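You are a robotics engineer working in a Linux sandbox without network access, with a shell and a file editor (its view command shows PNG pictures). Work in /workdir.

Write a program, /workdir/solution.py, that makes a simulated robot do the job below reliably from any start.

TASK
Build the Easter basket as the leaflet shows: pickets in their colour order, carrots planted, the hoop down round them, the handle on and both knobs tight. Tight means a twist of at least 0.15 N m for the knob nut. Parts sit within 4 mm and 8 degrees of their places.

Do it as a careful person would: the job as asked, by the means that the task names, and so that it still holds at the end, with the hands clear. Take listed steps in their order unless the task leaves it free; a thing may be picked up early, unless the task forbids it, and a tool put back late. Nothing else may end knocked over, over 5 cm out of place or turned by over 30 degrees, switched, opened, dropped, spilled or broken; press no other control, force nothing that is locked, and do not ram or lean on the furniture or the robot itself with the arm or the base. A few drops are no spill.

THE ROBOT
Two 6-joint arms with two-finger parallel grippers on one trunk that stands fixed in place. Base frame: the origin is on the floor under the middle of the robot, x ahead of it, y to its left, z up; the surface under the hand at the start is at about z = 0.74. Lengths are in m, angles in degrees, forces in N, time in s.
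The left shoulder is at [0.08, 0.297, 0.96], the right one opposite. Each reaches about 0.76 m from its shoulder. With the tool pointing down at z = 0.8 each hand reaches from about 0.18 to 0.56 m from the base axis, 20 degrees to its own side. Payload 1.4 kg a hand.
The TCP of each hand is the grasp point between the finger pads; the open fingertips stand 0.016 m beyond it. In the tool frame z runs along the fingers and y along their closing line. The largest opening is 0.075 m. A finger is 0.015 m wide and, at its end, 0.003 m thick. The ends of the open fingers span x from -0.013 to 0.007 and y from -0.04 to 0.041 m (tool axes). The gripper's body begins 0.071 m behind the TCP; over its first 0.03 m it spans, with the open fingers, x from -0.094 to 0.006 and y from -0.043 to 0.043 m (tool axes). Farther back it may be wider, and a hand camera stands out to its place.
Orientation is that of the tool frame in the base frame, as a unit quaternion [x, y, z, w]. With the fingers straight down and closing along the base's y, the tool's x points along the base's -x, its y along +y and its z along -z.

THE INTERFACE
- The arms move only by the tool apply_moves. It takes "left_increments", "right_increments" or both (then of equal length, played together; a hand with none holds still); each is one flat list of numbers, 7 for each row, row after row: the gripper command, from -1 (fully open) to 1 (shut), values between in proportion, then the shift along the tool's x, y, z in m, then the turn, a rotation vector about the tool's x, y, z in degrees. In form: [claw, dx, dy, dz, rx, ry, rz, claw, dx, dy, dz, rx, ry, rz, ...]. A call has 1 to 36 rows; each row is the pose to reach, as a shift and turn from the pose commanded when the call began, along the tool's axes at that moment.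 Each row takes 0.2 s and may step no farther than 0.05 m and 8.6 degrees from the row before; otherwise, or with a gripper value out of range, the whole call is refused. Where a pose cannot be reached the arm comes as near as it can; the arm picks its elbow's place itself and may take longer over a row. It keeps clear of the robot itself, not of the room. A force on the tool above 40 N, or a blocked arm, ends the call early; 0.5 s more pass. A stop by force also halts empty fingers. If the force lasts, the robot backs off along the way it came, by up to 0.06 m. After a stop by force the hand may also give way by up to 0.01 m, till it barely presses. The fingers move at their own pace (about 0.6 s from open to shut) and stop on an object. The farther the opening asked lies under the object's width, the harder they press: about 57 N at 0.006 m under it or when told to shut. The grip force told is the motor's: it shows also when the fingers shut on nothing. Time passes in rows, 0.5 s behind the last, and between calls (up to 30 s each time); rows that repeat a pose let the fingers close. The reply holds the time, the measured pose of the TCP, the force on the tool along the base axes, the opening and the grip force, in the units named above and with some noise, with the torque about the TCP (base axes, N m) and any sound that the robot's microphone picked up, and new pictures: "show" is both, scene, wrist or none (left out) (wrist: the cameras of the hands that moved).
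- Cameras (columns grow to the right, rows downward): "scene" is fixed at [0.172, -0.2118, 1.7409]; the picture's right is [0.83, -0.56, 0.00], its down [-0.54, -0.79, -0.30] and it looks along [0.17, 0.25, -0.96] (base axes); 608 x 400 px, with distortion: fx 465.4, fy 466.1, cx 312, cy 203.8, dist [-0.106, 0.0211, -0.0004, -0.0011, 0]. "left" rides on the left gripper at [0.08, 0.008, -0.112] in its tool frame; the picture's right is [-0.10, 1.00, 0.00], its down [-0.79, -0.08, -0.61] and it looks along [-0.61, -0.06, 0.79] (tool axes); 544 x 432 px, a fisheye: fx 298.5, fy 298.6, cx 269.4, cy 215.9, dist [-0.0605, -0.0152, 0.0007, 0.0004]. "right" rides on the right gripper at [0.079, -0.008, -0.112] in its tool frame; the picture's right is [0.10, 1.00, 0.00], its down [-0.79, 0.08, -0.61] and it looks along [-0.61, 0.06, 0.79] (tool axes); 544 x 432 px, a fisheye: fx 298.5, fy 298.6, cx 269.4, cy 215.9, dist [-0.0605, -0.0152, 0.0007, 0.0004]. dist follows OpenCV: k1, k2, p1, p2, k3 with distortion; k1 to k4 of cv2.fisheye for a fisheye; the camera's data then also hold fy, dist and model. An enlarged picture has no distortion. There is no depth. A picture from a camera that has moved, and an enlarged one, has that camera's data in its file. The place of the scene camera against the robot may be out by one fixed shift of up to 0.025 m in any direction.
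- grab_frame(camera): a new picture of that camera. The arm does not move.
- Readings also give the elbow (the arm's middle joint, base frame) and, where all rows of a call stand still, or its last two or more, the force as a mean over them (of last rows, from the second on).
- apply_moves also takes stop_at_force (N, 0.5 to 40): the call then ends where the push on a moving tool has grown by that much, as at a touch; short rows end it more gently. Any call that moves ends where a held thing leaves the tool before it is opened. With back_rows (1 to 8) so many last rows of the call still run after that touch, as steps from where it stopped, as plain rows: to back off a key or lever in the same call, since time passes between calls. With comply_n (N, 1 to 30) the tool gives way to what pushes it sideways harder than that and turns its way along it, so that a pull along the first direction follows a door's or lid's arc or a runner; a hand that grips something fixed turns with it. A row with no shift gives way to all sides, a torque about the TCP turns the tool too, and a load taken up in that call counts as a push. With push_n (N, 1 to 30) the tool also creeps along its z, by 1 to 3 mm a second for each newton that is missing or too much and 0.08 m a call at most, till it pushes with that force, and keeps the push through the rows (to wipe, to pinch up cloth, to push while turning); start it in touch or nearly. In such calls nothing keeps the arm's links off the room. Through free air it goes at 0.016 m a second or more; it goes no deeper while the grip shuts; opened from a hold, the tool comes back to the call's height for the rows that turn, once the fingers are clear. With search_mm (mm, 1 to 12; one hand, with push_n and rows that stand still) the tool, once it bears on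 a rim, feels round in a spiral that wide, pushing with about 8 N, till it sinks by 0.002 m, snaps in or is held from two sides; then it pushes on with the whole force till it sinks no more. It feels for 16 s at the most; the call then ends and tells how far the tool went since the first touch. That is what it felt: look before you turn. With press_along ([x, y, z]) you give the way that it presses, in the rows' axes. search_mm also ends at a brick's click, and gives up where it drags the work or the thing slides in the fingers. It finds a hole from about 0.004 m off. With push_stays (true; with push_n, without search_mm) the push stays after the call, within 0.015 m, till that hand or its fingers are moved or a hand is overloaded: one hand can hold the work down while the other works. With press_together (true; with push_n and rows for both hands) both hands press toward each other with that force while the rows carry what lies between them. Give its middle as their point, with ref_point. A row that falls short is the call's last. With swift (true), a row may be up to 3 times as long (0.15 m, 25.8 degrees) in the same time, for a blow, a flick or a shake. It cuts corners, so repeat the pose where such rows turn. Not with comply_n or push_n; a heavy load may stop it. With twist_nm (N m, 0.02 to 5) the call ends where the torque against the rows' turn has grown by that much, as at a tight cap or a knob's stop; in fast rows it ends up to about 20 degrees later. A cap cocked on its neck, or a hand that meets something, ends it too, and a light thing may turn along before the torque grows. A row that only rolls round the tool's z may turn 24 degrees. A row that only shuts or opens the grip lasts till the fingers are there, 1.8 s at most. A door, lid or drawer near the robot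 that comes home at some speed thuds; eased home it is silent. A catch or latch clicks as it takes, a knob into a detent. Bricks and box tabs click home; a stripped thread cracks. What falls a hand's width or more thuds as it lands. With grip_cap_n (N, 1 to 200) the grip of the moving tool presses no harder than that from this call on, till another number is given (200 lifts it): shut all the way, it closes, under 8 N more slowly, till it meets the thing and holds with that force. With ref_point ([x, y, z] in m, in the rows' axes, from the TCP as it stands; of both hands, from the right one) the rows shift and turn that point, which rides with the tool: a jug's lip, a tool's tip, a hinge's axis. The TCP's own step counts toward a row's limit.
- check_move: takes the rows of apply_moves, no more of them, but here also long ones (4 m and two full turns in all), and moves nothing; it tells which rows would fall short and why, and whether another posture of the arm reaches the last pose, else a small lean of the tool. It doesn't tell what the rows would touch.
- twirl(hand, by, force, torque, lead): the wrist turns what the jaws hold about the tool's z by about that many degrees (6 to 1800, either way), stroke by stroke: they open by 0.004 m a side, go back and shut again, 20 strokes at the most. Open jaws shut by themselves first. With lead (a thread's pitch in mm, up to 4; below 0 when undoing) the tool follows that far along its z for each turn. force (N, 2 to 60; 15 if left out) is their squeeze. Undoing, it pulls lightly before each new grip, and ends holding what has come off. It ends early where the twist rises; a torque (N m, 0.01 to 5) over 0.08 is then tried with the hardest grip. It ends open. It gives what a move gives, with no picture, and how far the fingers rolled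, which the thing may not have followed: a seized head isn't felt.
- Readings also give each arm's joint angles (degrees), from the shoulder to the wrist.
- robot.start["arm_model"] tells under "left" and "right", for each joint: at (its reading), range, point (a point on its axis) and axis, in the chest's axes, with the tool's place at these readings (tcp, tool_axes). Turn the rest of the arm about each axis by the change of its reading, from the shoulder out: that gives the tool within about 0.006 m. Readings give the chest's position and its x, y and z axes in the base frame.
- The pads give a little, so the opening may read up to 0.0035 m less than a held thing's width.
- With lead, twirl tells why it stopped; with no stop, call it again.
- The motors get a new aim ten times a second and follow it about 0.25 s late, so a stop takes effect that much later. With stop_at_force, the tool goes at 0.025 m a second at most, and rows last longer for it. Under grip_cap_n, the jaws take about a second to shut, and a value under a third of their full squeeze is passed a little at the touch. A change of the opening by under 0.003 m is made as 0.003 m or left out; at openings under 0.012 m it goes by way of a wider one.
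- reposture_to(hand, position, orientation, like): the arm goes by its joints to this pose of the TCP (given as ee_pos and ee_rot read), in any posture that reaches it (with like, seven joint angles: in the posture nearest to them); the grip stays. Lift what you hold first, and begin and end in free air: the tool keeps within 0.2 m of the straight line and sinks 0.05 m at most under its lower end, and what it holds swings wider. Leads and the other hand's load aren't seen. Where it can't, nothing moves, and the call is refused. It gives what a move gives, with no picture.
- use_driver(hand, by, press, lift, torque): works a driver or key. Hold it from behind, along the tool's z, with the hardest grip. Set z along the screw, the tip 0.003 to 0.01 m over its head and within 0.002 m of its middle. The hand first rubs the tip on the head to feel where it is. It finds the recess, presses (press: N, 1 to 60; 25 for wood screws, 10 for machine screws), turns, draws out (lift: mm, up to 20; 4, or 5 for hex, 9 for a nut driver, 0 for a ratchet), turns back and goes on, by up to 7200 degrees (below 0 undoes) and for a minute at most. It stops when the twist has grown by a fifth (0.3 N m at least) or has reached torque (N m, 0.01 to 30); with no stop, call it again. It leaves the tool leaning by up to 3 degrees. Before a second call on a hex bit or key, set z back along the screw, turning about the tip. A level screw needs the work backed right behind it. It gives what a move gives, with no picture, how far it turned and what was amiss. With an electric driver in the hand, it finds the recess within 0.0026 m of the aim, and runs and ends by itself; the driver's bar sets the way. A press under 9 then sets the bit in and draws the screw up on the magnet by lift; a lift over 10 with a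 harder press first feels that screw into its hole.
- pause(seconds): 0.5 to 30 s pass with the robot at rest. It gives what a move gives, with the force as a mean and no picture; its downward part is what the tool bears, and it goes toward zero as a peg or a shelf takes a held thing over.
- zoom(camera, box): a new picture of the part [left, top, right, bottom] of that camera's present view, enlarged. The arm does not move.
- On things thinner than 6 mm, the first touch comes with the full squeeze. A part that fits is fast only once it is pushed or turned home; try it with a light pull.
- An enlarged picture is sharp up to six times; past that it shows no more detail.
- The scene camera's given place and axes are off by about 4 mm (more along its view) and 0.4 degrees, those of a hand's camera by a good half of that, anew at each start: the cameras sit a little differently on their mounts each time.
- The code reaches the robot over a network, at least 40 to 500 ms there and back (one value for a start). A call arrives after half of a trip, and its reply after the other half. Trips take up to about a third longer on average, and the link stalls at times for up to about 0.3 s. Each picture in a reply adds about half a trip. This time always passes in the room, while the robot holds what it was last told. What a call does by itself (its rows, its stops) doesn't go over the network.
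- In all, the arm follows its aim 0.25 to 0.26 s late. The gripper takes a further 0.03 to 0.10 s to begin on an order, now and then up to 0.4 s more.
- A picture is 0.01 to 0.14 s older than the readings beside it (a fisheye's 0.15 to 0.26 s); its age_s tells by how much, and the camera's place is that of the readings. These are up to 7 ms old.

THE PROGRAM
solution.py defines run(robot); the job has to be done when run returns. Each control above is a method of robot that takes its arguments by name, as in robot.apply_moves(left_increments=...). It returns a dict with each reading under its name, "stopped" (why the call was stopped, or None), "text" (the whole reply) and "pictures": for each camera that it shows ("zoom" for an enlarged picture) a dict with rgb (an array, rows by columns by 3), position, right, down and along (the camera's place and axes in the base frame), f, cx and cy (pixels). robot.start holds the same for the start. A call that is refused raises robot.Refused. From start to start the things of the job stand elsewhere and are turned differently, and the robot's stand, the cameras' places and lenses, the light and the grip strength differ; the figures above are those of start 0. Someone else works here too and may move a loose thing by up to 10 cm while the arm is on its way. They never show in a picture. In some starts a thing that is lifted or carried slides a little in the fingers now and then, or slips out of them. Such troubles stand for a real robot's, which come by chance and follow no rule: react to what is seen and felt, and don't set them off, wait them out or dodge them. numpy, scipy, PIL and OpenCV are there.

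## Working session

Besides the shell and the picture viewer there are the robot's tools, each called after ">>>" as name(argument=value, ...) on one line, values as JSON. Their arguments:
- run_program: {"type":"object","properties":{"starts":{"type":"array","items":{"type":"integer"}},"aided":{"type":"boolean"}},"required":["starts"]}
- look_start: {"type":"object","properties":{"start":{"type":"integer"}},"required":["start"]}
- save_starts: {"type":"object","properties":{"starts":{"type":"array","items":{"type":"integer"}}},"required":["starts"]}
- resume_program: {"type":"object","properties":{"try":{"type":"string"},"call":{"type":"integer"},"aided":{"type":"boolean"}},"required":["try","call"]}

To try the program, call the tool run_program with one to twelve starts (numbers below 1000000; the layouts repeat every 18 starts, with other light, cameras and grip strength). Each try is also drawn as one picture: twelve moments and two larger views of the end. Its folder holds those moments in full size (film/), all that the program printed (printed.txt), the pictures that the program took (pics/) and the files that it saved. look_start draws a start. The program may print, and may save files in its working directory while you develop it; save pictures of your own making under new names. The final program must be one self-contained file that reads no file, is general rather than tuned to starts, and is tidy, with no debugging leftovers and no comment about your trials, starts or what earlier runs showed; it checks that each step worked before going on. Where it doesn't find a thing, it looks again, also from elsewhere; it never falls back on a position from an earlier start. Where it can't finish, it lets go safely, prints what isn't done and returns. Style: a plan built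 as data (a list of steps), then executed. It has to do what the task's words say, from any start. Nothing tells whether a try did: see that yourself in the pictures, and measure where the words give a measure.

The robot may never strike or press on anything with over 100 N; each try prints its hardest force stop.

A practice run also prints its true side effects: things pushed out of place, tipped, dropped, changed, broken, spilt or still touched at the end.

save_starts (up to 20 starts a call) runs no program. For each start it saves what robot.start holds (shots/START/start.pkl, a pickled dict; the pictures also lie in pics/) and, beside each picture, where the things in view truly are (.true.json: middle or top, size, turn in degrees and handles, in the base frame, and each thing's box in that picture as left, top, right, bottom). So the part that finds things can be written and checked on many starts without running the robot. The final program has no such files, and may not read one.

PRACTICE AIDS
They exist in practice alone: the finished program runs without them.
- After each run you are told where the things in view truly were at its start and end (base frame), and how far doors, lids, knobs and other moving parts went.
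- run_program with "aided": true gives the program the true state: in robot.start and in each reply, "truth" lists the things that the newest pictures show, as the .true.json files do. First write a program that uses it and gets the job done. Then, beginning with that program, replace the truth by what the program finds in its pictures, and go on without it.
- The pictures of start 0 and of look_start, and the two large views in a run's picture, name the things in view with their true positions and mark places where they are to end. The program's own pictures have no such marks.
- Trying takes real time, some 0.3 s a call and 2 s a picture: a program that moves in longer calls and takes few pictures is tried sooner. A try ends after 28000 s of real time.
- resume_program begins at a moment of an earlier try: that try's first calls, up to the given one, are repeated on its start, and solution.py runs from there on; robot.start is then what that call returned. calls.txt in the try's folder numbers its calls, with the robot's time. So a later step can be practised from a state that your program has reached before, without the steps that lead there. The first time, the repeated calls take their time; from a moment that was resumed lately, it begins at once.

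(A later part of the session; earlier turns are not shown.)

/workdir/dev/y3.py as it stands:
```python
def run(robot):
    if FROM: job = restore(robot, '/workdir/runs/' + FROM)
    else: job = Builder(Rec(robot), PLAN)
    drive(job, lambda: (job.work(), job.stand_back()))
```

```bash
cd /workdir; ls; wc -l src/*.py; cat mk.sh lg.sh tr.sh build.sh; ls dev runs | head -100
```

```text
bak
build.sh
dev
lg.sh
mk.sh
pics
runs
sheet.py
shots
solution.py
src
start0
tr.sh
v
   221 src/a_geometry.py
   159 src/b_parts.py
   335 src/c_sight.py
    54 src/d_arm.py
   212 src/e_belief.py
   205 src/f_hand.py
   124 src/g_cell.py
   162 src/h_plan.py
   181 src/i_job.py
   230 src/j_hands.py
   176 src/k_build.py
    11 src/z_main.py
  2070 total
#!/bin/sh
# mk.sh LIMIT [run call]
cd /workdir; if [ -n "$2" ]; then F="'$(basename runs/$2_*)/cp/$3.pkl'"; else F=None; fi
printf "PATIENCE = ${P:-1}\nLIMIT = $1\nFROM = $F\n" > dev/_cfg.py
./build.sh dev/rec.py dev/log.py dev/_cfg.py ${MAIN:-dev/y3.py}
#!/bin/sh
# lg.sh RUN START FROM TO [see]: the log between these calls
awk -v a=$3 -v b=$4 '{ if (match(substr($0,1,10), /\[[0-9]+\]/)) n=substr($0,RSTART+1,RLENGTH-2)+0; if (n>=a && n<=b) print }' /workdir/runs/$1_start$2/log.txt | if [ -z "$5" ]; then grep -v " see "; else grep -v "rack share"; fi | sed 's/  */ /g; s/ M \[[^]]*\]//; s/\[ /[/g; s/ \]/]/g' | cut -c1-140
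#!/bin/sh
# tr.sh NNN... : the outline of runs
for d in /workdir/runs/$1_start${2:-*}; do echo "$(basename $d): $(python3 - $d <<'PY'
import sys,re
out=[];n=0
for l in open(sys.argv[1]+'/log.txt'):
    m=re.search(r'\[(\d+)\]',l[:12]); n=int(m[1]) if m else n
    if l.startswith('== TAKE'): w=l.split(); out.append(w[2][0]+':'+w[3][:4]+('*' if 'rough' in l else ''))
    elif 'BLOCKED' in l:
        k=l.split()[1]
        if k!='1': out.pop()
        out.append('b'+k)
    elif l.startswith('== LOWER') and ' base [' not in l: out.append('>stop')
    elif l.startswith('== TIGHTEN'): out.append('T'+l.split()[2][0])
    elif l.startswith('== LOCATE'): out.append('LOC')
    elif l.startswith('Trying'): out.append('!!%d(%s)'%(n,l[14:80].strip()))
    elif l.startswith('FITTED'): out.append('+')
print(' '.join(out).replace(' +','+'), '| calls', n)
PY
)"; done
#!/bin/sh
cd /workdir && cat src/[a-y]_*.py "$@" > solution.py && python3 -c "import ast;ast.parse(open('/workdir/solution.py').read())"
dev:
_cfg.py
a1.py
a2.py
a3.py
a4.py
b1.py
b2.py
b3.py
c1.py
c2.py
c3.py
c4.py
cal.pkl
cam0.py
d1.py
ds.pkl
dv.py
e1.py
e2.py
e3.py
e4.py
ed.py
f1.py
f2.py
f3.py
g1.py
h1.py
h2.py
h3.py
h4.py
h5.py
h6.py
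h7.py
kin0.py
log.py
m1.py
m2.py
m3.py
m4.py
m5.py
probe.npy
q1.py
rec.py
replay.py
setup.py
t1.py
t2.py
t3.py
t4.py
t5.py
t6.py
t7.py
t8.py
ts.py
u1.py
u2.py
u3.py
u4.py
x1.py
x2.py
x3.py
x4.py
x5.py
xlib.py
y1.py
y2.py
y3.py
y4.py

runs:
002_start0
003_start0
004_start0
005_start0
006_start0
006_start7
007_start0
007_start7
008_start5
009_start5
010_start5
011_start23
011_start5
012_start19
012_start20
012_start21
012_start22
012_start24
012_start26
012_start27
012_start28
012_start30
012_start31
012_start34
012_start36
013_start0
014_start0
014_start1
015_start5
```

```bash
cd /workdir; cat src/a_geometry.py src/b_parts.py
```

```text
import collections
import contextlib
import copy
import functools
import itertools

import cv2
import numpy as np
from scipy.linalg import block_diag
from scipy.optimize import linear_sum_assignment
from scipy.spatial import ConvexHull, cKDTree
from scipy.spatial.transform import Rotation

MM = 1e-3
DEG = np.pi / 180
TABLE = 0.74
WOOD = 6000.0  # N per cubic metre
HANDS = ("left", "right")


# ---------------------------------------------------------------- poses

def pose(rotation=None, position=None):
    out = np.eye(4)
    if rotation is not None:
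        out[:3, :3] = rotation
    if position is not None:
        out[:3, 3] = position
    return out


def shift(x=0.0, y=0.0, z=0.0):
    return pose(None, (x, y, z))


def turn(vector):
    return cv2.Rodrigues(np.asarray(vector, float))[0]


def turn_vector(rotation):
    return Rotation.from_matrix(rotation).as_rotvec()


def about(axis, degrees):
    return pose(turn(np.eye(3)["xyz".index(axis)] * degrees * DEG))


def inverse(a):
    return pose(a[:3, :3].T, -a[:3, :3].T @ a[:3, 3])


def carry(a, points):
    return np.asarray(points) @ a[:3, :3].T + a[:3, 3]


def nudged(a, step):
    """The pose a, shifted by step[:3] and turned by step[3:] in its own axes."""
    return a @ pose(turn(step[3:]), step[:3])


def gap(a, b):
    """The step that nudges a into b."""
    d = inverse(a) @ b
    return np.r_[d[:3, 3], turn_vector(d[:3, :3])]


def blend(a, b, part):
    return nudged(a, gap(a, b) * part)


def lying(x, y, yaw, z=TABLE):
    return shift(x, y, z) @ about("z", yaw)


def spun(a, point, degrees):
    """The pose a, turned clockwise about the upright through a point."""
    return shift(*point) @ about("z", -degrees) @ shift(*-point) @ a


def yaw_of(a):
    return np.arctan2(a[1, 0], a[0, 0]) / DEG


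def lean_of(a):
    return np.arccos(np.clip(a[2, 2], -1, 1)) / DEG


def wrapped(degrees, period=360):
    return (degrees + period / 2) % period - period / 2


def unit(v):
    return v / (np.linalg.norm(v, axis=-1, keepdims=True) + 1e-12)


# ---------------------------------------------------------------- shapes

def block(x, y, z):
    return np.array(list(itertools.product(x, y, z)), float)


def ring(radius, z, x=0.0, y=0.0, n=24):
    a = np.arange(n) * 2 * np.pi / n
    return np.c_[x + radius * np.cos(a), y + radius * np.sin(a), np.full(n, float(z))]


def lathe(profile, x=0.0, y=0.0, n=24):
    return np.vstack([ring(r, z, x, y, n) for r, z in profile])


def extruded(outline, y0, y1):
    return np.array([(x, y, z) for x, z in outline for y in (y0, y1)], float)


def rectangle(x, y, z, length, width):
    corners = ((-1, -1), (1, -1), (1, 1), (-1, 1))
    return np.array([(x + i * length / 2, y + j * width / 2, z) for i, j in corners])


class Solid:
    """A convex piece of one paint, from its corners in mm."""

    def __init__(self, paint, corners):
        self.paint = paint
        hull = ConvexHull(corners * MM)
        self.corners, self.weight = hull.points[hull.vertices], hull.volume * WOOD
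        self.planes = np.unique(hull.equations.round(6), axis=0)
        self.middle = (self.corners.min(0) + self.corners.max(0)) / 2
        self.radius = np.linalg.norm(self.corners - self.middle, axis=1).max()
        self.faces, self.edges = hull.points[hull.simplices], []
        normals = hull.equations[:, :3]
        for i, (face, others) in enumerate(zip(hull.simplices, hull.neighbors)):
            for k, j in enumerate(others):
                if i < j and normals[i] @ normals[j] < 0.99999:
                    self.edges.append((*hull.points[np.delete(face, k)], normals[i], normals[j]))

    def distance(self, points):
        return (points @ self.planes[:, :3].T + self.planes[:, 3]).max(-1)

    def crossing(self, eye, rays, grown):
        """Where the lines eye + t * rays enter and leave the solid, grown by that much."""
        rate = rays @ self.planes[:, :3].T
        t = (grown - self.planes[:, :3] @ eye - self.planes[:, 3]) / np.where(abs(rate) < 1e-9, 1e-9, rate)
        return np.where(rate < 0, t, -np.inf).max(1), np.where(rate >= 0, t, np.inf).min(1)


class Shape:
    """A rigid thing: convex solids, and the rims of upright holes (corners in mm, anticlockwise).

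    Its girth is known to within `give`. Glossy faces lose their colour at a grazing sight.
    """

    def __init__(self, solids, holes=(), spacing=3 * MM, grain=4 * MM, give=0.1 * MM, glossy=False):
        self.solids, self.grain, self.grazing = solids, grain, 0.17 * glossy
        rows = []
        for solid in solids:
            for a, b, *faces in solid.edges:
                lower, upper = sorted(faces, key=lambda normal: normal[2])
                crease = solid.paint == "white" and upper[2] > 0.5 and lower[2] < 0.3
                rows += [(p, unit(b - a), upper, lower, solid, crease) for p in self._along(a, b, spacing)]
        outside = len(rows)
        for solid, rim in holes:
            for a, b in zip(rim * MM, np.roll(rim, -1, 0) * MM):
                wall = np.cross((0, 0, 1), unit(b - a))
                rows += [(p, unit(b - a), (0, 0, 1), wall, solid, True) for p in self._along(a, b, spacing)]
        self.point, self.tangent, self.face, self.other = (np.array([r[k] for r in rows], float) for k in range(4))
        self.owner = np.array([solids.index(r[4]) for r in rows])
        self.rim, self.hole = np.array([r[5] for r in rows]), np.arange(len(rows)) >= outside
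        self.paint = np.array([r[4].paint for r in rows])
        self.exposed = np.ones(len(rows), bool)
        for k, solid in enumerate(solids):
            self.exposed &= (self.owner == k) | (solid.distance(self.point) > 0.2 * MM)
        self.corners = np.vstack([s.corners for s in solids])
        self.middle = (self.corners.min(0) + self.corners.max(0)) / 2
        self.size = np.linalg.norm(np.ptp(self.corners, axis=0))
        self.swelling = 1 + np.array([1, 1, 0]) * give / abs(self.corners).max(0)

    @staticmethod
    def _along(a, b, spacing):
        n = max(1, round(np.linalg.norm(b - a) / spacing))
        return a + np.outer((np.arange(n) + 0.5) / n, b - a)

    def skin(self):
        """Points all over the surface, about a grain apart."""
        points = [self.corners]
        for a, b, c in (face for solid in self.solids for face in solid.faces):
            n = int(max(np.linalg.norm(b - a), np.linalg.norm(c - a)) / self.grain) + 1
            u, v = np.nonzero(np.add.outer(np.arange(n + 1), np.arange(n + 1)) <= n)
            points.append(a + np.outer(u, b - a) / n + np.outer(v, c - a) / n)
        points = np.vstack(points)
        return points[np.unique(np.floor(points / self.grain), axis=0, return_index=True)[1]]

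    def outline(self, eye):
        """The edge samples that can show against something else, as seen from eye."""
        sight = unit(eye - self.point)
        a, b = (self.face * sight).sum(1), (self.other * sight).sum(1)
        border = (a * b < 0) & ~self.hole & (np.maximum(a, b) > self.grazing)
        index = np.flatnonzero(self.exposed & (border | (self.rim & (a > 0.2))))
        outward = self.other[index] + self.face[index] * ~(self.rim & (a > 0))[index, None]
        across = unit(np.cross(self.tangent[index], sight[index]))
        return index, across * np.sign((across * outward).sum(1))[:, None]


class Body:
    """Shapes that move together, each at its place in the body's axes."""

    def __init__(self, parts):
        planes = [s.planes @ inverse(at) for shape, at in parts for s in shape.solids]
        self.planes = np.vstack(planes).astype(np.float32)
        self.first = np.cumsum([0] + [len(p) for p in planes[:-1]])
        self.corners = np.vstack([carry(at, shape.corners) for shape, at in parts])
        self.low, self.high = self.corners.min(0), self.corners.max(0)

    def clearance(self, at, cloud, enough=30 * MM, floor=TABLE):
        """How far the body at that pose stays from the cloud's points and the table."""
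        lowest = (self.corners @ at[2, :3]).min() + at[2, 3]
        points = carry(inverse(at), cloud[cloud[:, 2] > lowest - enough])
        points = points[((points > self.low - enough) & (points < self.high + enough)).all(1)]
        distances = self.planes[:, :3] @ points.T.astype(np.float32) + self.planes[:, 3:]
        return min(np.maximum.reduceat(distances, self.first).min(initial=enough), lowest - floor)


# ---------------------------------------------------------------- the kit (mm)

PLATE, HOLE_DEPTH = 18.0, 12.0
POST_X, SHOULDER, POST_TOP, STUD_TOP = 78.0, 64.0, 135.0, 152.0
ROW_Y, SLOT_X, HOLE_X = 43.0, (-46.5, -15.5, 15.5, 46.5), (-40.0, 0.0, 40.0)
PICKET_LENGTH, HANDLE_FOOT, PITCH = 91.0, 8.0, 1.0
COLOURS = ("pink", "yellow", "blue", "lilac")
DOWN = pose(np.diag([-1.0, 1.0, -1.0]))


def at_mm(x=0.0, y=0.0, z=0.0):
    return shift(x * MM, y * MM, z * MM)


RACK_SLOTS = [at_mm(x, y, 6) @ about("z", 90) for x in (-66, -22, 22, 66) for y in (-26, 26)]
RACK_HOLES = [at_mm(x, 0, 6) for x in (-56, 0, 56)]


def base_shape():
    plate = Solid("wood", block((-92, 92), (-54, 54), (0, PLATE)))
    solids = [plate]
    for x in (-POST_X, POST_X):
        solids += [Solid("wood", lathe(((8.5, PLATE), (8.5, SHOULDER)), x)),
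                   Solid("wood", lathe(((5.15, SHOULDER), (5.15, POST_TOP - 0.4)), x)),
                   Solid("brass", lathe(((2.9, POST_TOP), (2.9, STUD_TOP - 1.5), (1.8, STUD_TOP)), x))]
    holes = [(plate, rectangle(x, y, PLATE, 25.8, 5.7)) for x in SLOT_X for y in (-ROW_Y, ROW_Y)]
    return Shape(solids, holes + [(plate, ring(6, PLATE, x, n=16)) for x in HOLE_X])


def picket_shape(colour):
    outline = ((-12.5, 0), (12.5, 0), (12.5, 77.3), (0, PICKET_LENGTH), (-12.5, 77.3))
    return Shape([Solid(colour, extruded(outline, -2.5, 2.5))], spacing=1.5 * MM, glossy=True)


def hoop_shape():
    ends = [Solid("white", block((s * 64.2, s * 92), (-47, 47), (0, 14))) for s in (-1, 1)]
    rails = [Solid("white", block((-92, 92), (s * 47, s * 51.5), (0, 14))) for s in (-1, 1)]
    return Shape(ends + rails, [(end, ring(5.9, 14, s * POST_X)) for end, s in zip(ends, (-1, 1))])


def handle_shape():
    ends = [Solid("white", block((s * 64, s * 92), (-9, 9), (0, HANDLE_FOOT))) for s in (-1, 1)]
    xs = np.linspace(-64, 64, 17)
    zs = 26 * np.cos(xs / 64 * np.pi / 2) ** 2
    arch = [Solid("white", extruded(((a, c), (b, d), (a, c + HANDLE_FOOT), (b, d + HANDLE_FOOT)), -9, 9))
            for a, b, c, d in zip(xs, xs[1:], zs, zs[1:])]
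    return Shape(ends + arch, [(end, ring(3.65, HANDLE_FOOT, s * POST_X)) for end, s in zip(ends, (-1, 1))])


def nut_shape():
    profile = ((9.3, 0), (13.5, 4.6), (13.5, 15.7), (9.75, 21), (4, 23))
    return Shape([Solid("green", lathe(profile, n=32))], spacing=1.5 * MM)


@functools.lru_cache(maxsize=None)
def carrot_shape(opening=None):
    """The felt carrot; fingers at that opening (mm) flatten it along its y."""
    flat = (1, np.clip((opening + 1.7) / 24, 0.4, 1) if opening else 1, 1)
    shape = Shape([Solid("carrot", lathe(((4.8, 9), (10, 45), (11.55, 70.5), (9.5, 77))) * flat),
                   Solid("carrot", lathe(((4.8, 0), (4.8, 9))) * flat),
                   Solid("green", lathe(((5, 77), (10.5, 95), (10.5, 103)), n=10) * flat)],
                  spacing=2 * MM, give=(0.7 if opening else 0.25) * MM)
    shape.exposed &= shape.paint == "carrot"
    return shape


def rack_shape(length, width):
    return Shape([Solid("rack", block((-length / 2, length / 2), (-width / 2, width / 2), (0, 18.7)))])


def trunk_shape():
    """What the hands must keep out of near the robot itself, in the base frame."""
    shoulders = [lathe(((70, 885), (70, 1070)), 60, y, n=12) for y in (-300, 300)]
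    solids = [block((100, 178), (-500, 500), (835, 885)), lathe(((60, 885), (60, 1200)), n=8), *shoulders]
    return Shape([Solid("trunk", corners) for corners in solids], spacing=1.0, grain=14 * MM)


def backdrop_shape():
    """The room that the leaning leaflet may take up behind the kit."""
    return Shape([Solid("leaflet", extruded(((0, 0), (150, 260), (152, 259), (2, 0)), -450, 450))], spacing=1.0, grain=14 * MM)


@functools.lru_cache(maxsize=None)
def hand_shape(opening):
    """The fingers at an opening in mm, the gripper's body, the wrist and the camera, in tool axes."""
    knee, waist, root = ((-21, -4, 0, 5), (6, -10.5, 0, 7.5)), (-48, -28, 2.7, 14), (-48, -60, 4, 24)
    pieces = (((-3, 16, 0, 2.8), (6, 16, 0, 2.8), *knee),
              (*knee, waist, root, (6, -50, 3, 24), (6, -60, 4, 24)),
              (waist, root, (-72, -42, 3, 20), (-96, -47, 4, 24), (-96, -60, 4, 24)))
    corners = [np.array([(x, side * (opening / 2 + y), z) for x, z, *ys in piece for y in ys])
               for side in (-1, 1) for piece in pieces]
    wide = max(opening / 2 + 24, 37)
    corners += [block((-96, 6), (-wide, wide), (-71, -60)), block((-94, 6), (-43, 43), (-101, -71)),
                lathe(((38, -205), (38, -101)), -44, n=8), block((-10, 70), (-12, 12), (-140, -112)),
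                block((68, 104), (-24, 24), (-140, -114))]
    shape = Shape([Solid("finger", c) for c in corners], spacing=2.5 * MM, grain=9 * MM)
    shape.exposed &= (shape.point[:, 2] > -36 * MM) & (shape.point[:, 0] > -45 * MM)
    return shape


def grasp_frame(yaw=0.0, tilt=0.0, roll=0.0):
    """Fingers down, the camera looking toward `yaw`, the tips then swung forward by `tilt` and aside by `roll`."""
    return about("z", yaw) @ about("y", -tilt) @ about("x", roll) @ DOWN


class Grasp:
    """A way to hold a thing: the fingertips reach `past` mm beyond `point`, where it is `width` mm thick."""

    def __init__(self, point, frame, past, width, cost=0.0, squash=0.0, rough=False):
        self.at = at_mm(*point) @ frame @ at_mm(z=past - 16)
        self.width, self.cost, self.rough = width, cost, rough
        self.open, self.shut, self.approach = width + 14, width - squash - 3 if squash else 0, 35.0
        self.holding = width - squash - 3.5, width + 3 + 4 * rough


class Kind:
    """A sort of thing: its shape, the turns that leave it the same, how it comes to lie and how it is held."""

    def __init__(self, name, shape, turns, rests=(), grasps=()):
        self.name, self.shape, self.grasps = name, shape, list(grasps)
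        self.paint = shape.solids[0].paint
        self.variants = np.array([about("z", a) for a in np.arange(turns) * 360 / turns])
        self.round = turns > 2
        self.rests = [self.grounded(rest) for rest in (np.eye(4), *rests)]
        for grasp in self.grasps:
            x, y, z = carry(inverse(grasp.at), shape.skin).T / MM
            grasp.approach = max(grasp.approach, 30 - z[(abs(x + 3) < 12) & (abs(y) < 20)].min())

    def grounded(self, rest):
        """Turned like that, with its middle over the origin and its lowest point at height 0."""
        x, y, _ = carry(rest, self.shape.middle)
        return shift(-x, -y, -carry(rest, self.shape.corners)[:, 2].min()) @ rest


def kinds():
    tilts = range(0, 50, 5)
    by_faces = [Grasp((0, 0, 77), grasp_frame(0, t), 10, 5, abs(t - 8) / 25) for t in range(-15, 50, 5)]
    by_edges = [Grasp((0, 0, 60), grasp_frame(90, t), 8, 25, abs(t - 10) / 30, rough=True) for t in tilts]
    by_edges += [Grasp((0, 0, 60), grasp_frame(90, t), past, 25, 2, rough=True) for t, past in ((-90, 1.5), (-55, -2), (-45, -3.5), (65, 0.5), (90, 1.5))]
    made = [Kind(colour + " picket", picket_shape(colour), 2, [about("x", 90)], by_faces + by_edges) for colour in COLOURS]
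    made += [
        Kind("carrot", carrot_shape(), 24, [about("x", 83)],
             [Grasp((0, 0, 63), grasp_frame(0, t), 8, 22.5, abs(t - 10) / 30, squash=9) for t in range(-50, 75, 10)]),
        Kind("hoop", hoop_shape(), 2, [],
             [Grasp((0, 49.25, 7), grasp_frame(yaw, t), 4 - t / 12, 4.5, t / 20) for yaw in (0, 180) for t in tilts]),
        Kind("handle", handle_shape(), 2, [about("x", 90), about("x", 180) @ about("y", 21)],
             [Grasp((0, 0, 30), grasp_frame(0, t, roll), 8, 18, t / 20 + abs(roll) / 8, rough=roll != 0)
              for t in tilts for roll in (0, -10, 10, -20, 20, -30, 30)]),
        Kind("knob nut", nut_shape(), 24, [about("x", 90), about("x", 180)],
             [Grasp((0, 0, 10), grasp_frame(0, t), 6.5 - t / 15, 27, abs(t - 5) / 20) for t in range(-45, 60, 5)]),
        Kind("base", base_shape(), 2, [],
             [Grasp((POST_X, 0, 118), grasp_frame(yaw, t), 10, 10.4, t / 30) for yaw in range(0, 360, 15) for t in range(0, 60, 10)]),
        Kind("picket rack", rack_shape(170, 100), 2),
        Kind("carrot rack", rack_shape(160, 48), 2),
        Kind("trunk", trunk_shape(), 1),
        Kind("backdrop", backdrop_shape(), 1)]
    return {kind.name: kind for kind in made}
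```

```bash
cd /workdir; cat src/c_sight.py src/d_arm.py
```

```text
# ---------------------------------------------------------------- pictures

# A paint is a stretch in (log red/green, log blue/green) against the table's, its spread, and a range of log brightness.
PAINTS = {
    "wood": ((0.21, -0.28), (0.30, -0.42), 0.04, (-0.6, 1.1)),
    "brass": ((0.16, -0.35), (0.28, -0.80), 0.07, (-0.9, 1.2)),
    "rack": ((0.22, -0.06), (0.40, -0.30), 0.04, (-1.4, 0.2)),
    "carrot": ((0.44, -0.16), (0.72, -0.70), 0.06, (-1.2, 0.9)),
    "green": ((-0.35, -0.40), (-0.62, -0.55), 0.13, (-1.4, 0.8)),
    "blue": ((-0.32, 0.26), (-0.48, 0.42), 0.09, (-0.9, 1.0)),
    "yellow": ((0.14, -0.75), (0.26, -1.35), 0.08, (-0.9, 1.0)),
    "pink": ((0.40, 0.22), (0.53, 0.12), 0.065, (-0.9, 1.0)),
    "lilac": ((0.20, 0.42), (0.29, 0.31), 0.06, (-0.9, 1.0)),
    "white": ((0.01, 0.01), (0.09, -0.08), 0.035, (-0.2, 2.0)),
    "finger": ((0.0, 0.06), (0.12, -0.08), 0.07, (-2.5, -0.3)),
}
DIRECTIONS = 12


def tones(rgb):
    light = np.log(rgb + 6.0)
    return np.stack([light[..., 0] - light[..., 1], light[..., 2] - light[..., 1], light.mean(-1)], -1)


def misfit(tone, paint, shade=0.0):
    """How many spreads a tone lies from a paint; shade admits faces that are that much darker."""
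    (u, v), (u1, v1), spread, (dark, bright) = PAINTS[paint]
    x, y, light = tone[..., 0] - u, tone[..., 1] - v, tone[..., 2]
    part = np.clip((x * (u1 - u) + y * (v1 - v)) / ((u1 - u) ** 2 + (v1 - v) ** 2), 0, 1)
    light = np.maximum(dark - shade - light, 0) + np.maximum(light - bright, 0)
    return np.sqrt(((x - part * (u1 - u)) ** 2 + (y - part * (v1 - v)) ** 2) / spread ** 2 + (light / 0.1) ** 2)


def sampled(image, pixels):
    flat = pixels.astype(np.float32).reshape(-1, pixels.shape[-2], 2)
    out = cv2.remap(image, flat, None, cv2.INTER_LINEAR, borderMode=cv2.BORDER_REPLICATE)
    return out.reshape(pixels.shape[:-1] + image.shape[2:])


class Lens:
    def __init__(self, picture):
        self.focal = np.array([picture["f"], picture.get("fy", picture["f"])], float)
        self.centre = np.array([picture["cx"], picture["cy"]], float)
        self.model, self.dist = picture.get("model"), picture.get("dist")
        self.size = np.array(picture["rgb"].shape[1::-1])
        u, _, v = np.linalg.svd(np.array([picture["right"], picture["down"], picture["along"]]).T)
        self.told = pose(u @ v, picture["position"])

    def project(self, points):
        x, y, z, k = points[..., 0], points[..., 1], points[..., 2], self.dist
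        if self.model == "fisheye":
            r = np.hypot(x, y) + 1e-12
            angle = np.minimum(np.arctan2(r, z), 1.3)
            a2 = angle * angle
            scale = angle * (1 + a2 * (k[0] + a2 * (k[1] + a2 * (k[2] + a2 * k[3])))) / r
            u, v = x * scale, y * scale
        else:
            u, v = x / np.maximum(z, 1e-3), y / np.maximum(z, 1e-3)
            if self.model:
                r2 = np.minimum(u * u + v * v, 2.0)
                scale = 1 + r2 * (k[0] + r2 * (k[1] + r2 * k[4]))
                u, v = (u * scale + 2 * k[2] * u * v + k[3] * (r2 + 2 * u * u),
                        v * scale + k[2] * (r2 + 2 * v * v) + 2 * k[3] * u * v)
        return np.stack([u, v], -1) * self.focal + self.centre

    def shows(self, points, border=3):
        pixels = self.project(points)
        inside = ((pixels > border) & (pixels < self.size - 1 - border)).all(-1)
        return inside & (points[..., 2] > 0.53 * np.linalg.norm(points, axis=-1))


class View(Lens):
    def __init__(self, camera, picture, balance):
        super().__init__(picture)
        self.camera, self.balance = camera, balance
        self.rgb = cv2.GaussianBlur(picture["rgb"].astype(np.float32), (0, 0), 0.7)
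        self.tone = (tones(self.rgb) - balance).astype(np.float32)
        self._painted, self._borders = {}, {}

    def painted(self, paint):
        if paint not in self._painted:
            mask = 1 / (1 + (misfit(self.tone, paint) / 2.2) ** 6)
            if paint == "white":
                light = cv2.GaussianBlur(self.tone[..., 2], (0, 0), 1.0)
                size = int(self.focal[0] * (0.06 if self.camera == "scene" else 0.3))
                around = cv2.morphologyEx(light, cv2.MORPH_OPEN, np.ones((size, size), np.uint8))
                mask = mask * np.clip((light - np.maximum(around, -0.15) - 0.14) / 0.16, 0, 1)
            self._painted[paint] = mask.astype(np.float32)
        return self._painted[paint]

    def borders(self, paint, reach):
        """For each direction, how near a pixel is to a border of that paint facing that way (half size)."""
        if (paint, reach) not in self._borders:
            smooth = cv2.GaussianBlur(self.painted(paint), (0, 0), 1.0)
            dx, dy = (cv2.Sobel(smooth, cv2.CV_32F, *d, scale=-1 / 8) for d in ((1, 0), (0, 1)))
            strength = np.hypot(dx, dy) + 1e-6
            disc = cv2.getStructuringElement(cv2.MORPH_ELLIPSE, (reach // 2 * 2 + 1,) * 2)
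            maps = []
            for a in np.arange(DIRECTIONS) * 2 * np.pi / DIRECTIONS:
                facing = np.clip(((dx * float(np.cos(a)) + dy * float(np.sin(a))) / strength - 0.75) * 6, 0, 1)
                edge = cv2.dilate(np.minimum(strength * 7, 1) * facing, np.ones((2, 2), np.uint8))[::2, ::2]
                edge = cv2.GaussianBlur(cv2.dilate(edge, disc), (0, 0), 0.3 + reach / 4)
                maps.append(np.pad(edge, 1))
            self._borders[paint, reach] = np.array(maps)
        return self._borders[paint, reach]


def table_tone(picture):
    """The commonest greyish tone on the work area."""
    lens = Lens(picture)
    grid = np.stack(np.meshgrid(np.arange(0.25, 0.6, 0.012), np.arange(-0.3, 0.25, 0.012), [TABLE]), -1)
    points = carry(inverse(lens.told), grid.reshape(-1, 3))
    image = cv2.GaussianBlur(picture["rgb"].astype(np.float32), (0, 0), 1.0)
    found = tones(sampled(image, lens.project(points[lens.shows(points)])))
    found = found[(found[:, 2] > np.log(62)) & (abs(found[:, :2] - (0, -0.04)) < 0.17).all(1)]
    if len(found) < 30:
        return np.array([0.0, -0.04, 4.65])
    near = np.linalg.norm((found[:, None] - found) / (0.03, 0.03, 0.15), axis=-1) < 1
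    return found[near[near.sum(1).argmax()]].mean(0)


# ---------------------------------------------------------------- fitting shapes to pictures

class Outline:
    """The samples of a shape's outline that a view should show, with the shape at `place` in its axes.

    `others` may hide it: each is a shape, its pose, and whether that is given in the first shape's axes.
    """

    def __init__(self, view, shape, place, others, limit, margin=1.5 * MM):
        index, outward = shape.outline(inverse(place)[:3, 3])
        points = carry(place, shape.point[index])
        keep, behind = view.shows(points), np.full((2, len(index)), np.inf)
        self.whole = len(index)
        for k, (other, at, rides) in enumerate([(shape, place, False), *others]):
            rows = np.flatnonzero(keep)
            keep[rows], depths = self._sights(shape, index[rows], points[rows], other, place @ at if rides else at, margin if k else None)
            behind[:, rows] = np.minimum(behind[:, rows], depths)
        keep &= shape.rim[index] | (behind[0] <= behind[1])
        self.count = int(keep.sum())
        chosen = np.flatnonzero(keep)
        if self.count > limit:
            chosen = chosen[np.sort(np.random.default_rng(0).permutation(self.count)[:limit])]
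        index, outward = index[chosen], outward[chosen]
        self.point, self.paint, self.rim = shape.point[index], shape.paint[index], shape.rim[index]
        self.owner, self.face = shape.owner[index], shape.face[index]
        self.pixel = view.project(carry(place, self.point))
        along = unit(view.project(carry(place, self.point + 0.1 * MM * shape.tangent[index])) - self.pixel)
        normal = along[:, ::-1] * (1, -1)
        out = view.project(carry(place, self.point + 0.1 * MM * outward)) - self.pixel
        self.normal = normal * np.sign((normal * out).sum(1))[:, None]
        self.scale = np.linalg.norm(out, axis=1) / (0.1 * MM)
        moved = [view.project(carry(nudged(place, step), self.point)) - self.pixel for step in np.eye(6) * 1e-5]
        self.slope = (np.stack(moved, -1) * self.normal[..., None]).sum(1) / 1e-5
        self.swell = ((view.project(carry(place, self.point * shape.swelling)) - self.pixel) * self.normal).sum(1)

    @staticmethod
    def _sights(shape, index, points, other, at, margin):
        """Which samples the other shape leaves in sight, and how far behind each it shows another paint, and the same."""
        back = inverse(at)
        eye, rays = back[:3, 3], points @ back[:3, :3].T
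        length = np.linalg.norm(rays, axis=1)
        free, depths = np.ones(len(index), bool), np.full((2, len(index)), np.inf)
        for k, solid in enumerate(other.solids):
            to = solid.middle - eye
            near = np.flatnonzero(to @ to - (rays @ to / length) ** 2 < (solid.radius + 6 * MM) ** 2)
            if margin is None:
                near = near[shape.owner[index[near]] != k]
            if len(near):
                enter, leave = solid.crossing(eye, rays[near], 0.3 * MM if margin is None else margin)
                free[near[(enter < leave) & (enter < 1 - (1 * MM + 2 * (margin or 0)) / length[near]) & (enter > 0)]] = False
                same = (shape.paint[index[near]] == solid.paint).astype(int)
                met = (enter < leave) & (np.where(same, leave, enter) > 1)
                depths[same, near] = np.minimum(depths[same, near], np.where(met, enter, np.inf))
        return free, depths

    def doubt(self, spread):
        return np.sqrt(np.maximum((self.slope @ spread * self.slope).sum(1), 1e-9))

    def candidates(self, view, reach):
        """Along each sample's normal: where colour steps lie (pixels), and how well each suits its paint."""
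        steps = np.arange(-reach - 3, reach + 4)
        lines = self.pixel[:, None] + self.normal[:, None] * steps[:, None]
        side = (self.normal[:, ::-1] * (1, -1))[:, None]
        colour = np.mean([sampled(view.rgb, lines + k * side) for k in (-1.5, 0, 1.5)], axis=0)
        change = colour[:, 2:] - colour[:, :-2]
        change = np.sqrt(((change - 0.5 * change.mean(-1, keepdims=True)) ** 2).sum(-1))
        before, here, after = change[:, 1:-3], change[:, 2:-2], change[:, 3:-1]
        offset = steps[3:-3] + 0.5 * (before - after) / np.minimum(before - 2 * here + after, -1e-6)
        tone = tones(colour) - view.balance
        inner, outer = tone[:, :-6], tone[:, 6:]
        contrast = np.linalg.norm((inner - outer) * (1.5, 1.5, 1), axis=-1)
        score = ((here >= before) & (here > after)) * np.clip((contrast - 0.05) / 0.15, 0, 1)
        score = score * np.clip(here / (change.max(1, keepdims=True) * 0.25 + 2.5), 0, 1)
        self.blind = np.zeros(len(score), bool)
        for paint in set(self.paint):
            rows = self.paint == paint
            sides = np.array([inner[rows, reach], outer[rows, reach]])
            self.blind[rows] = ((misfit(sides, paint) < 2.5) & ((sides[..., 2] > 0.1) | (paint != "white"))).all(0)
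            better = misfit(outer[rows], paint) - misfit(inner[rows], paint)
            brighter = (inner[rows, :, 2] - outer[rows, :, 2]) * (5 * self.rim[rows, None] - 2 * (paint == "finger"))
            suits = np.clip(0.5 + np.clip(better / 2, -1, 1.5) + np.clip(brighter, -0.5, 0.7), 0.03, 1)
            score[rows] *= suits / (1 + (misfit(inner[rows], paint, 0.6) / 3.5) ** 4)
        return np.where(score > 0, offset, 0), score


class Fit:
    """A shape's pose in a camera's axes, and what the picture alone tells of a further nudge."""

    def __init__(self, place, information=None, pull=None, share=0.0, fair=0.0, count=0, seen=0.0):
        self.place, self.information, self.pull = place, information, pull
        self.share, self.fair, self.count, self.seen = share, fair, count, seen

    def surprise(self, expected, spread, looser):
        """How much less the picture disagrees with the expected pose once that is doubted more (chi squared)."""
        pull = self.pull - self.information @ gap(self.place, expected)
        tight, loose = (pull @ c @ np.linalg.solve(self.information @ c + np.eye(6), pull) for c in (spread, spread + looser))
        return loose - tight


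def search(view, shape, guess, spread, others, rng):
    """Coarse poses of a shape whose place is too unsure for its edges to be followed."""
    outline = Outline(view, shape, guess, others, 120)
    if outline.count < 8:
        return [guess]
    doubt = np.percentile(outline.doubt(spread), 75)
    if doubt < 3:
        return [guess]
    values, axes = np.linalg.eigh(spread)
    root = axes * np.sqrt(np.maximum(values, 0))
    bins = np.round(np.arctan2(outline.normal[:, 1], outline.normal[:, 0]) / (2 * np.pi) * DIRECTIONS)
    bins = bins.astype(int) % DIRECTIONS
    draws, width = rng.normal(size=(1500, 6)) * 1.2, 0.35
    for reach in [r for r in (16, 8, 4) if r < doubt * 0.7] + [2, 2]:
        steps = draws @ root.T
        points = Rotation.from_rotvec(steps[:, 3:]).as_matrix() @ outline.point.T + steps[:, :3, None]
        cell = np.rint(view.project(carry(guess, points.transpose(0, 2, 1))) / 2).astype(int) + 1
        score = -0.004 * (draws ** 2).sum(1)
        for paint in set(outline.paint):
            maps, rows = view.borders(paint, reach), outline.paint == paint
            u, v = (np.clip(cell[:, rows, k], 0, maps.shape[2 - k] - 1) for k in (0, 1))
            score += maps[bins[rows], v, u].sum(1) / len(bins)
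        best = draws[np.argsort(-score)[:25]]
        width = min(width, 0.7 * reach / doubt)
        noise = rng.normal(size=(700, 6)) * width * rng.choice((0.5, 1, 2.5), (700, 1))
        draws = np.vstack([best, best[rng.integers(0, 25, 700)] + noise])
    starts = [best[0]]
    for draw in best[1:]:
        if len(starts) < 2 and np.abs(outline.slope @ root @ (draw - starts[0])).mean() > 4:
            starts.append(draw)
    return [nudged(guess, root @ draw) for draw in starts]


def follow(view, shape, start, guess, spread, others):
    """Pull the shape's outline onto the picture's edges; the seventh unknown is its girth."""
    place, prior, girth = start, block_diag(np.linalg.inv(spread + np.eye(6) * 1e-12), 1), 0.0
    for reach, widths in ((12, (5, 4, 3, 2.5)), (7, (2.5, 2, 1.5)), (4, (1.5, 1.2, 1, 1))):
        outline = Outline(view, shape, place, others, 450)
        if outline.count < 8:
            return Fit(place, count=outline.count)
        offset, score = outline.candidates(view, reach)
        variance = (0.5 ** 2 + (0.12 * MM * outline.scale) ** 2) * max(1, len(score) / 60)
        home, step, slope = np.r_[gap(place, guess), 0], np.r_[np.zeros(6), girth], np.c_[outline.slope, outline.swell]
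        for width in widths:
            width = np.hypot(width, 0.12 * MM * outline.scale)[:, None]
            like = score * np.exp(-0.5 * ((offset - (slope @ step)[:, None]) / width) ** 2)
            weight = like / (like.sum(1, keepdims=True) + 0.15) / variance[:, None]
            information = slope.T * weight.sum(1) @ slope
            pull = slope.T @ (weight * offset).sum(1)
            step = np.linalg.solve(information + prior, pull + prior @ home)
        place, girth = nudged(place, step[:6]), step[6]
    shared = information[:6, 6] / (information[6, 6] + 1)
    pull, information = pull[:6] - shared * pull[6], information[:6, :6] - np.outer(shared, information[6, :6])
    found, worth = np.minimum(like.max(1) * 1.5, 1), np.where((outline.paint == "white") & ~outline.rim, 0.3, 1)
    fit = Fit(place, information, pull - information @ step[:6], found @ worth / worth.sum(),
              found @ worth / (np.maximum(found, ~outline.blind) @ worth + 1e-6), outline.count, outline.count / outline.whole)
    fit.outline, fit.like = outline, like
    return fit


def track(view, shape, guess, spread, others=()):
    starts = search(view, shape, guess, spread, others, np.random.default_rng(1))
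    return max((follow(view, shape, s, guess, spread, others) for s in starts), key=lambda fit: fit.share)


# ---------------------------------------------------------------- searching the table

GRID = 4 * MM
AREA = np.stack(np.meshgrid(np.arange(0.12, 0.78, GRID), np.arange(-0.52, 0.46, GRID), indexing="ij"), -1)


def cell_of(points):
    """The indices into AREA of these points."""
    index = np.rint((points[..., :2] - AREA[0, 0]) / GRID).astype(int)
    return tuple(np.clip(index[..., k], 0, AREA.shape[k] - 1) for k in (0, 1))


def stencil(kind, rest):
    """Points on a resting thing's paint and points just round it, with the weight of each."""
    rng, skin = np.random.default_rng(0), kind.shape.skin
    on = carry(rest, skin[np.min([s.distance(skin) for s in kind.shape.solids if s.paint == kind.paint], 0) < 0.1 * MM])
    round_it = rng.uniform(on.min(0) - 12 * MM, on.max(0) + 12 * MM, (1500, 3))
    round_it[:, 2] = np.median(on[:, 2])
    apart = cKDTree(on[:, :2]).query(round_it[:, :2])[0]
    on, round_it = rng.permutation(on)[:70], round_it[(apart > 7 * MM) & (apart < 12 * MM)][:50]
    return np.vstack([on, round_it]), np.r_[np.full(len(on), 1 / len(on)), np.full(len(round_it), -1 / len(round_it))]


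def likely_poses(view, camera, kind, rests, allowed, count=4):
    """Where in the allowed part of AREA the paint in a view best suits a thing that lies in one of these ways."""
    mask, back, margin = cv2.GaussianBlur(view.painted(kind.paint), (0, 0), 1.2), inverse(camera), 32

    @functools.lru_cache(maxsize=None)
    def layer(level):
        points = carry(back, np.dstack([AREA, np.full(allowed.shape, TABLE + level * GRID)]))
        return np.pad(sampled(mask, view.project(points)) * view.shows(points), margin)

    best, poses, which = np.zeros(allowed.shape, np.float32), [], np.zeros(allowed.shape, int)
    for rest in rests:
        points, weights = stencil(kind, rest)
        period = 360 / len(kind.variants) if abs(rest[2, 2]) > 0.999 else 360
        for yaw in np.arange(0, period, 6 * MM / np.linalg.norm(points[:, :2], axis=1).max() / DEG):
            score = np.zeros_like(best)
            for (i, j, level), weight in zip(np.rint(carry(about("z", yaw), points) / GRID).astype(int), weights):
                score += float(weight) * layer(level)[margin + i:, margin + j:][:best.shape[0], :best.shape[1]]
            which[score > best], best = len(poses), np.maximum(best, score)
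            poses.append(about("z", yaw) @ rest)
    best, found = best * allowed, []
    while len(found) < count and best.max() > 0.3:
        peak = np.unravel_index(best.argmax(), best.shape)
        found.append(shift(*AREA[peak], TABLE) @ poses[which[peak]])
        best[np.linalg.norm(AREA - AREA[peak], axis=-1) < 20 * MM] = 0
    return found


# ---------------------------------------------------------------- the arms' geometry

SHOULDER_AT = {"left": np.array([0.06, 0.3, 0.96]), "right": np.array([0.06, -0.3, 0.96])}
UPPER_ARM, FOREARM, FOREARM_BEND = 0.264, np.hypot(0.245, 0.06), np.arctan2(0.245, 0.06) / DEG
WRIST_LINK, HAND_LENGTH, CRANK = 0.074, 0.1663, 0.044
JOINT_LOW = np.array([-140, -88, -180, -88, -88, -118])
JOINT_HIGH = np.array([140, 118, 175, 88, 88, 118])


def links(hand, q):
    """The frames of the six joints and of the tool, at joint angles q (degrees)."""
    steps = (pose(None, SHOULDER_AT[hand]) @ about("z", q[0]), shift(0.02) @ about("y", q[1]),
             shift(z=UPPER_ARM) @ about("y", q[2] - 90), shift(0.245, 0, 0.06) @ about("y", q[3] - 90),
             shift(z=-WRIST_LINK) @ about("x", q[4]), about("z", q[5]), shift(-CRANK, 0, -HAND_LENGTH) @ DOWN)
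    return list(itertools.accumulate(steps, np.matmul))


def tool_at(hand, q):
    return links(hand, q)[-1]


def levers(hand, q):
    """The torque that each joint bears for a force and a moment at the TCP."""
    *frames, tool = links(hand, q)
    axes = np.array([frame[:3, k] for frame, k in zip(frames, (2, 1, 1, 1, 0, 2))])
    return np.c_[np.cross(axes, tool[:3, 3] - np.array(frames)[:, :3, 3]), axes]


def joints_for(hand, tools):
    """Joint angles for one tool pose or a stack of them; too far a pose gives an overstretched elbow."""
    x, y, z, p = (tools[..., :3, k] for k in range(4))
    wrist = p - HAND_LENGTH * z - CRANK * x - SHOULDER_AT[hand]
    swing = np.arctan2(wrist[..., 1], wrist[..., 0])
    out = np.stack([np.cos(swing), np.sin(swing), 0 * swing], -1)
    side = np.stack([-np.sin(swing), np.cos(swing), 0 * swing], -1)
    pitch = np.arctan2(-(z * out).sum(-1), -z[..., 2])
    r = np.hypot(wrist[..., 0], wrist[..., 1]) - 0.02 + WRIST_LINK * np.sin(pitch)
    h = wrist[..., 2] + WRIST_LINK * np.cos(pitch)
    cosine = (r * r + h * h - UPPER_ARM ** 2 - FOREARM ** 2) / (2 * UPPER_ARM * FOREARM)
    bend = np.arccos(np.clip(cosine, -1, 1))
    shoulder = np.arctan2(r, h) - np.arctan2(FOREARM * np.sin(bend), UPPER_ARM + FOREARM * np.cos(bend))
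    elbow = bend + (90 - FOREARM_BEND) * DEG
    q = [swing, shoulder, elbow - np.maximum(cosine - 1, 0), pitch + np.pi - shoulder - elbow,
         np.arcsin(np.clip((z * side).sum(-1), -1, 1)), np.arctan2(-(x * side).sum(-1), (y * side).sum(-1))]
    return np.stack(q, -1) / DEG


def slack_of(q):
    """Degrees left to the nearest joint limit; toward the stretched elbow, 2 mm of reach count as a degree."""
    bend = (q[..., 2] - 90 + FOREARM_BEND) * DEG
    stretch = np.where(bend > 0, 1 - np.cos(bend), bend) * UPPER_ARM * FOREARM / (UPPER_ARM + FOREARM)
    return np.minimum(np.minimum(q - JOINT_LOW, JOINT_HIGH - q).min(-1), stretch / (2 * MM) - 0.6)
```

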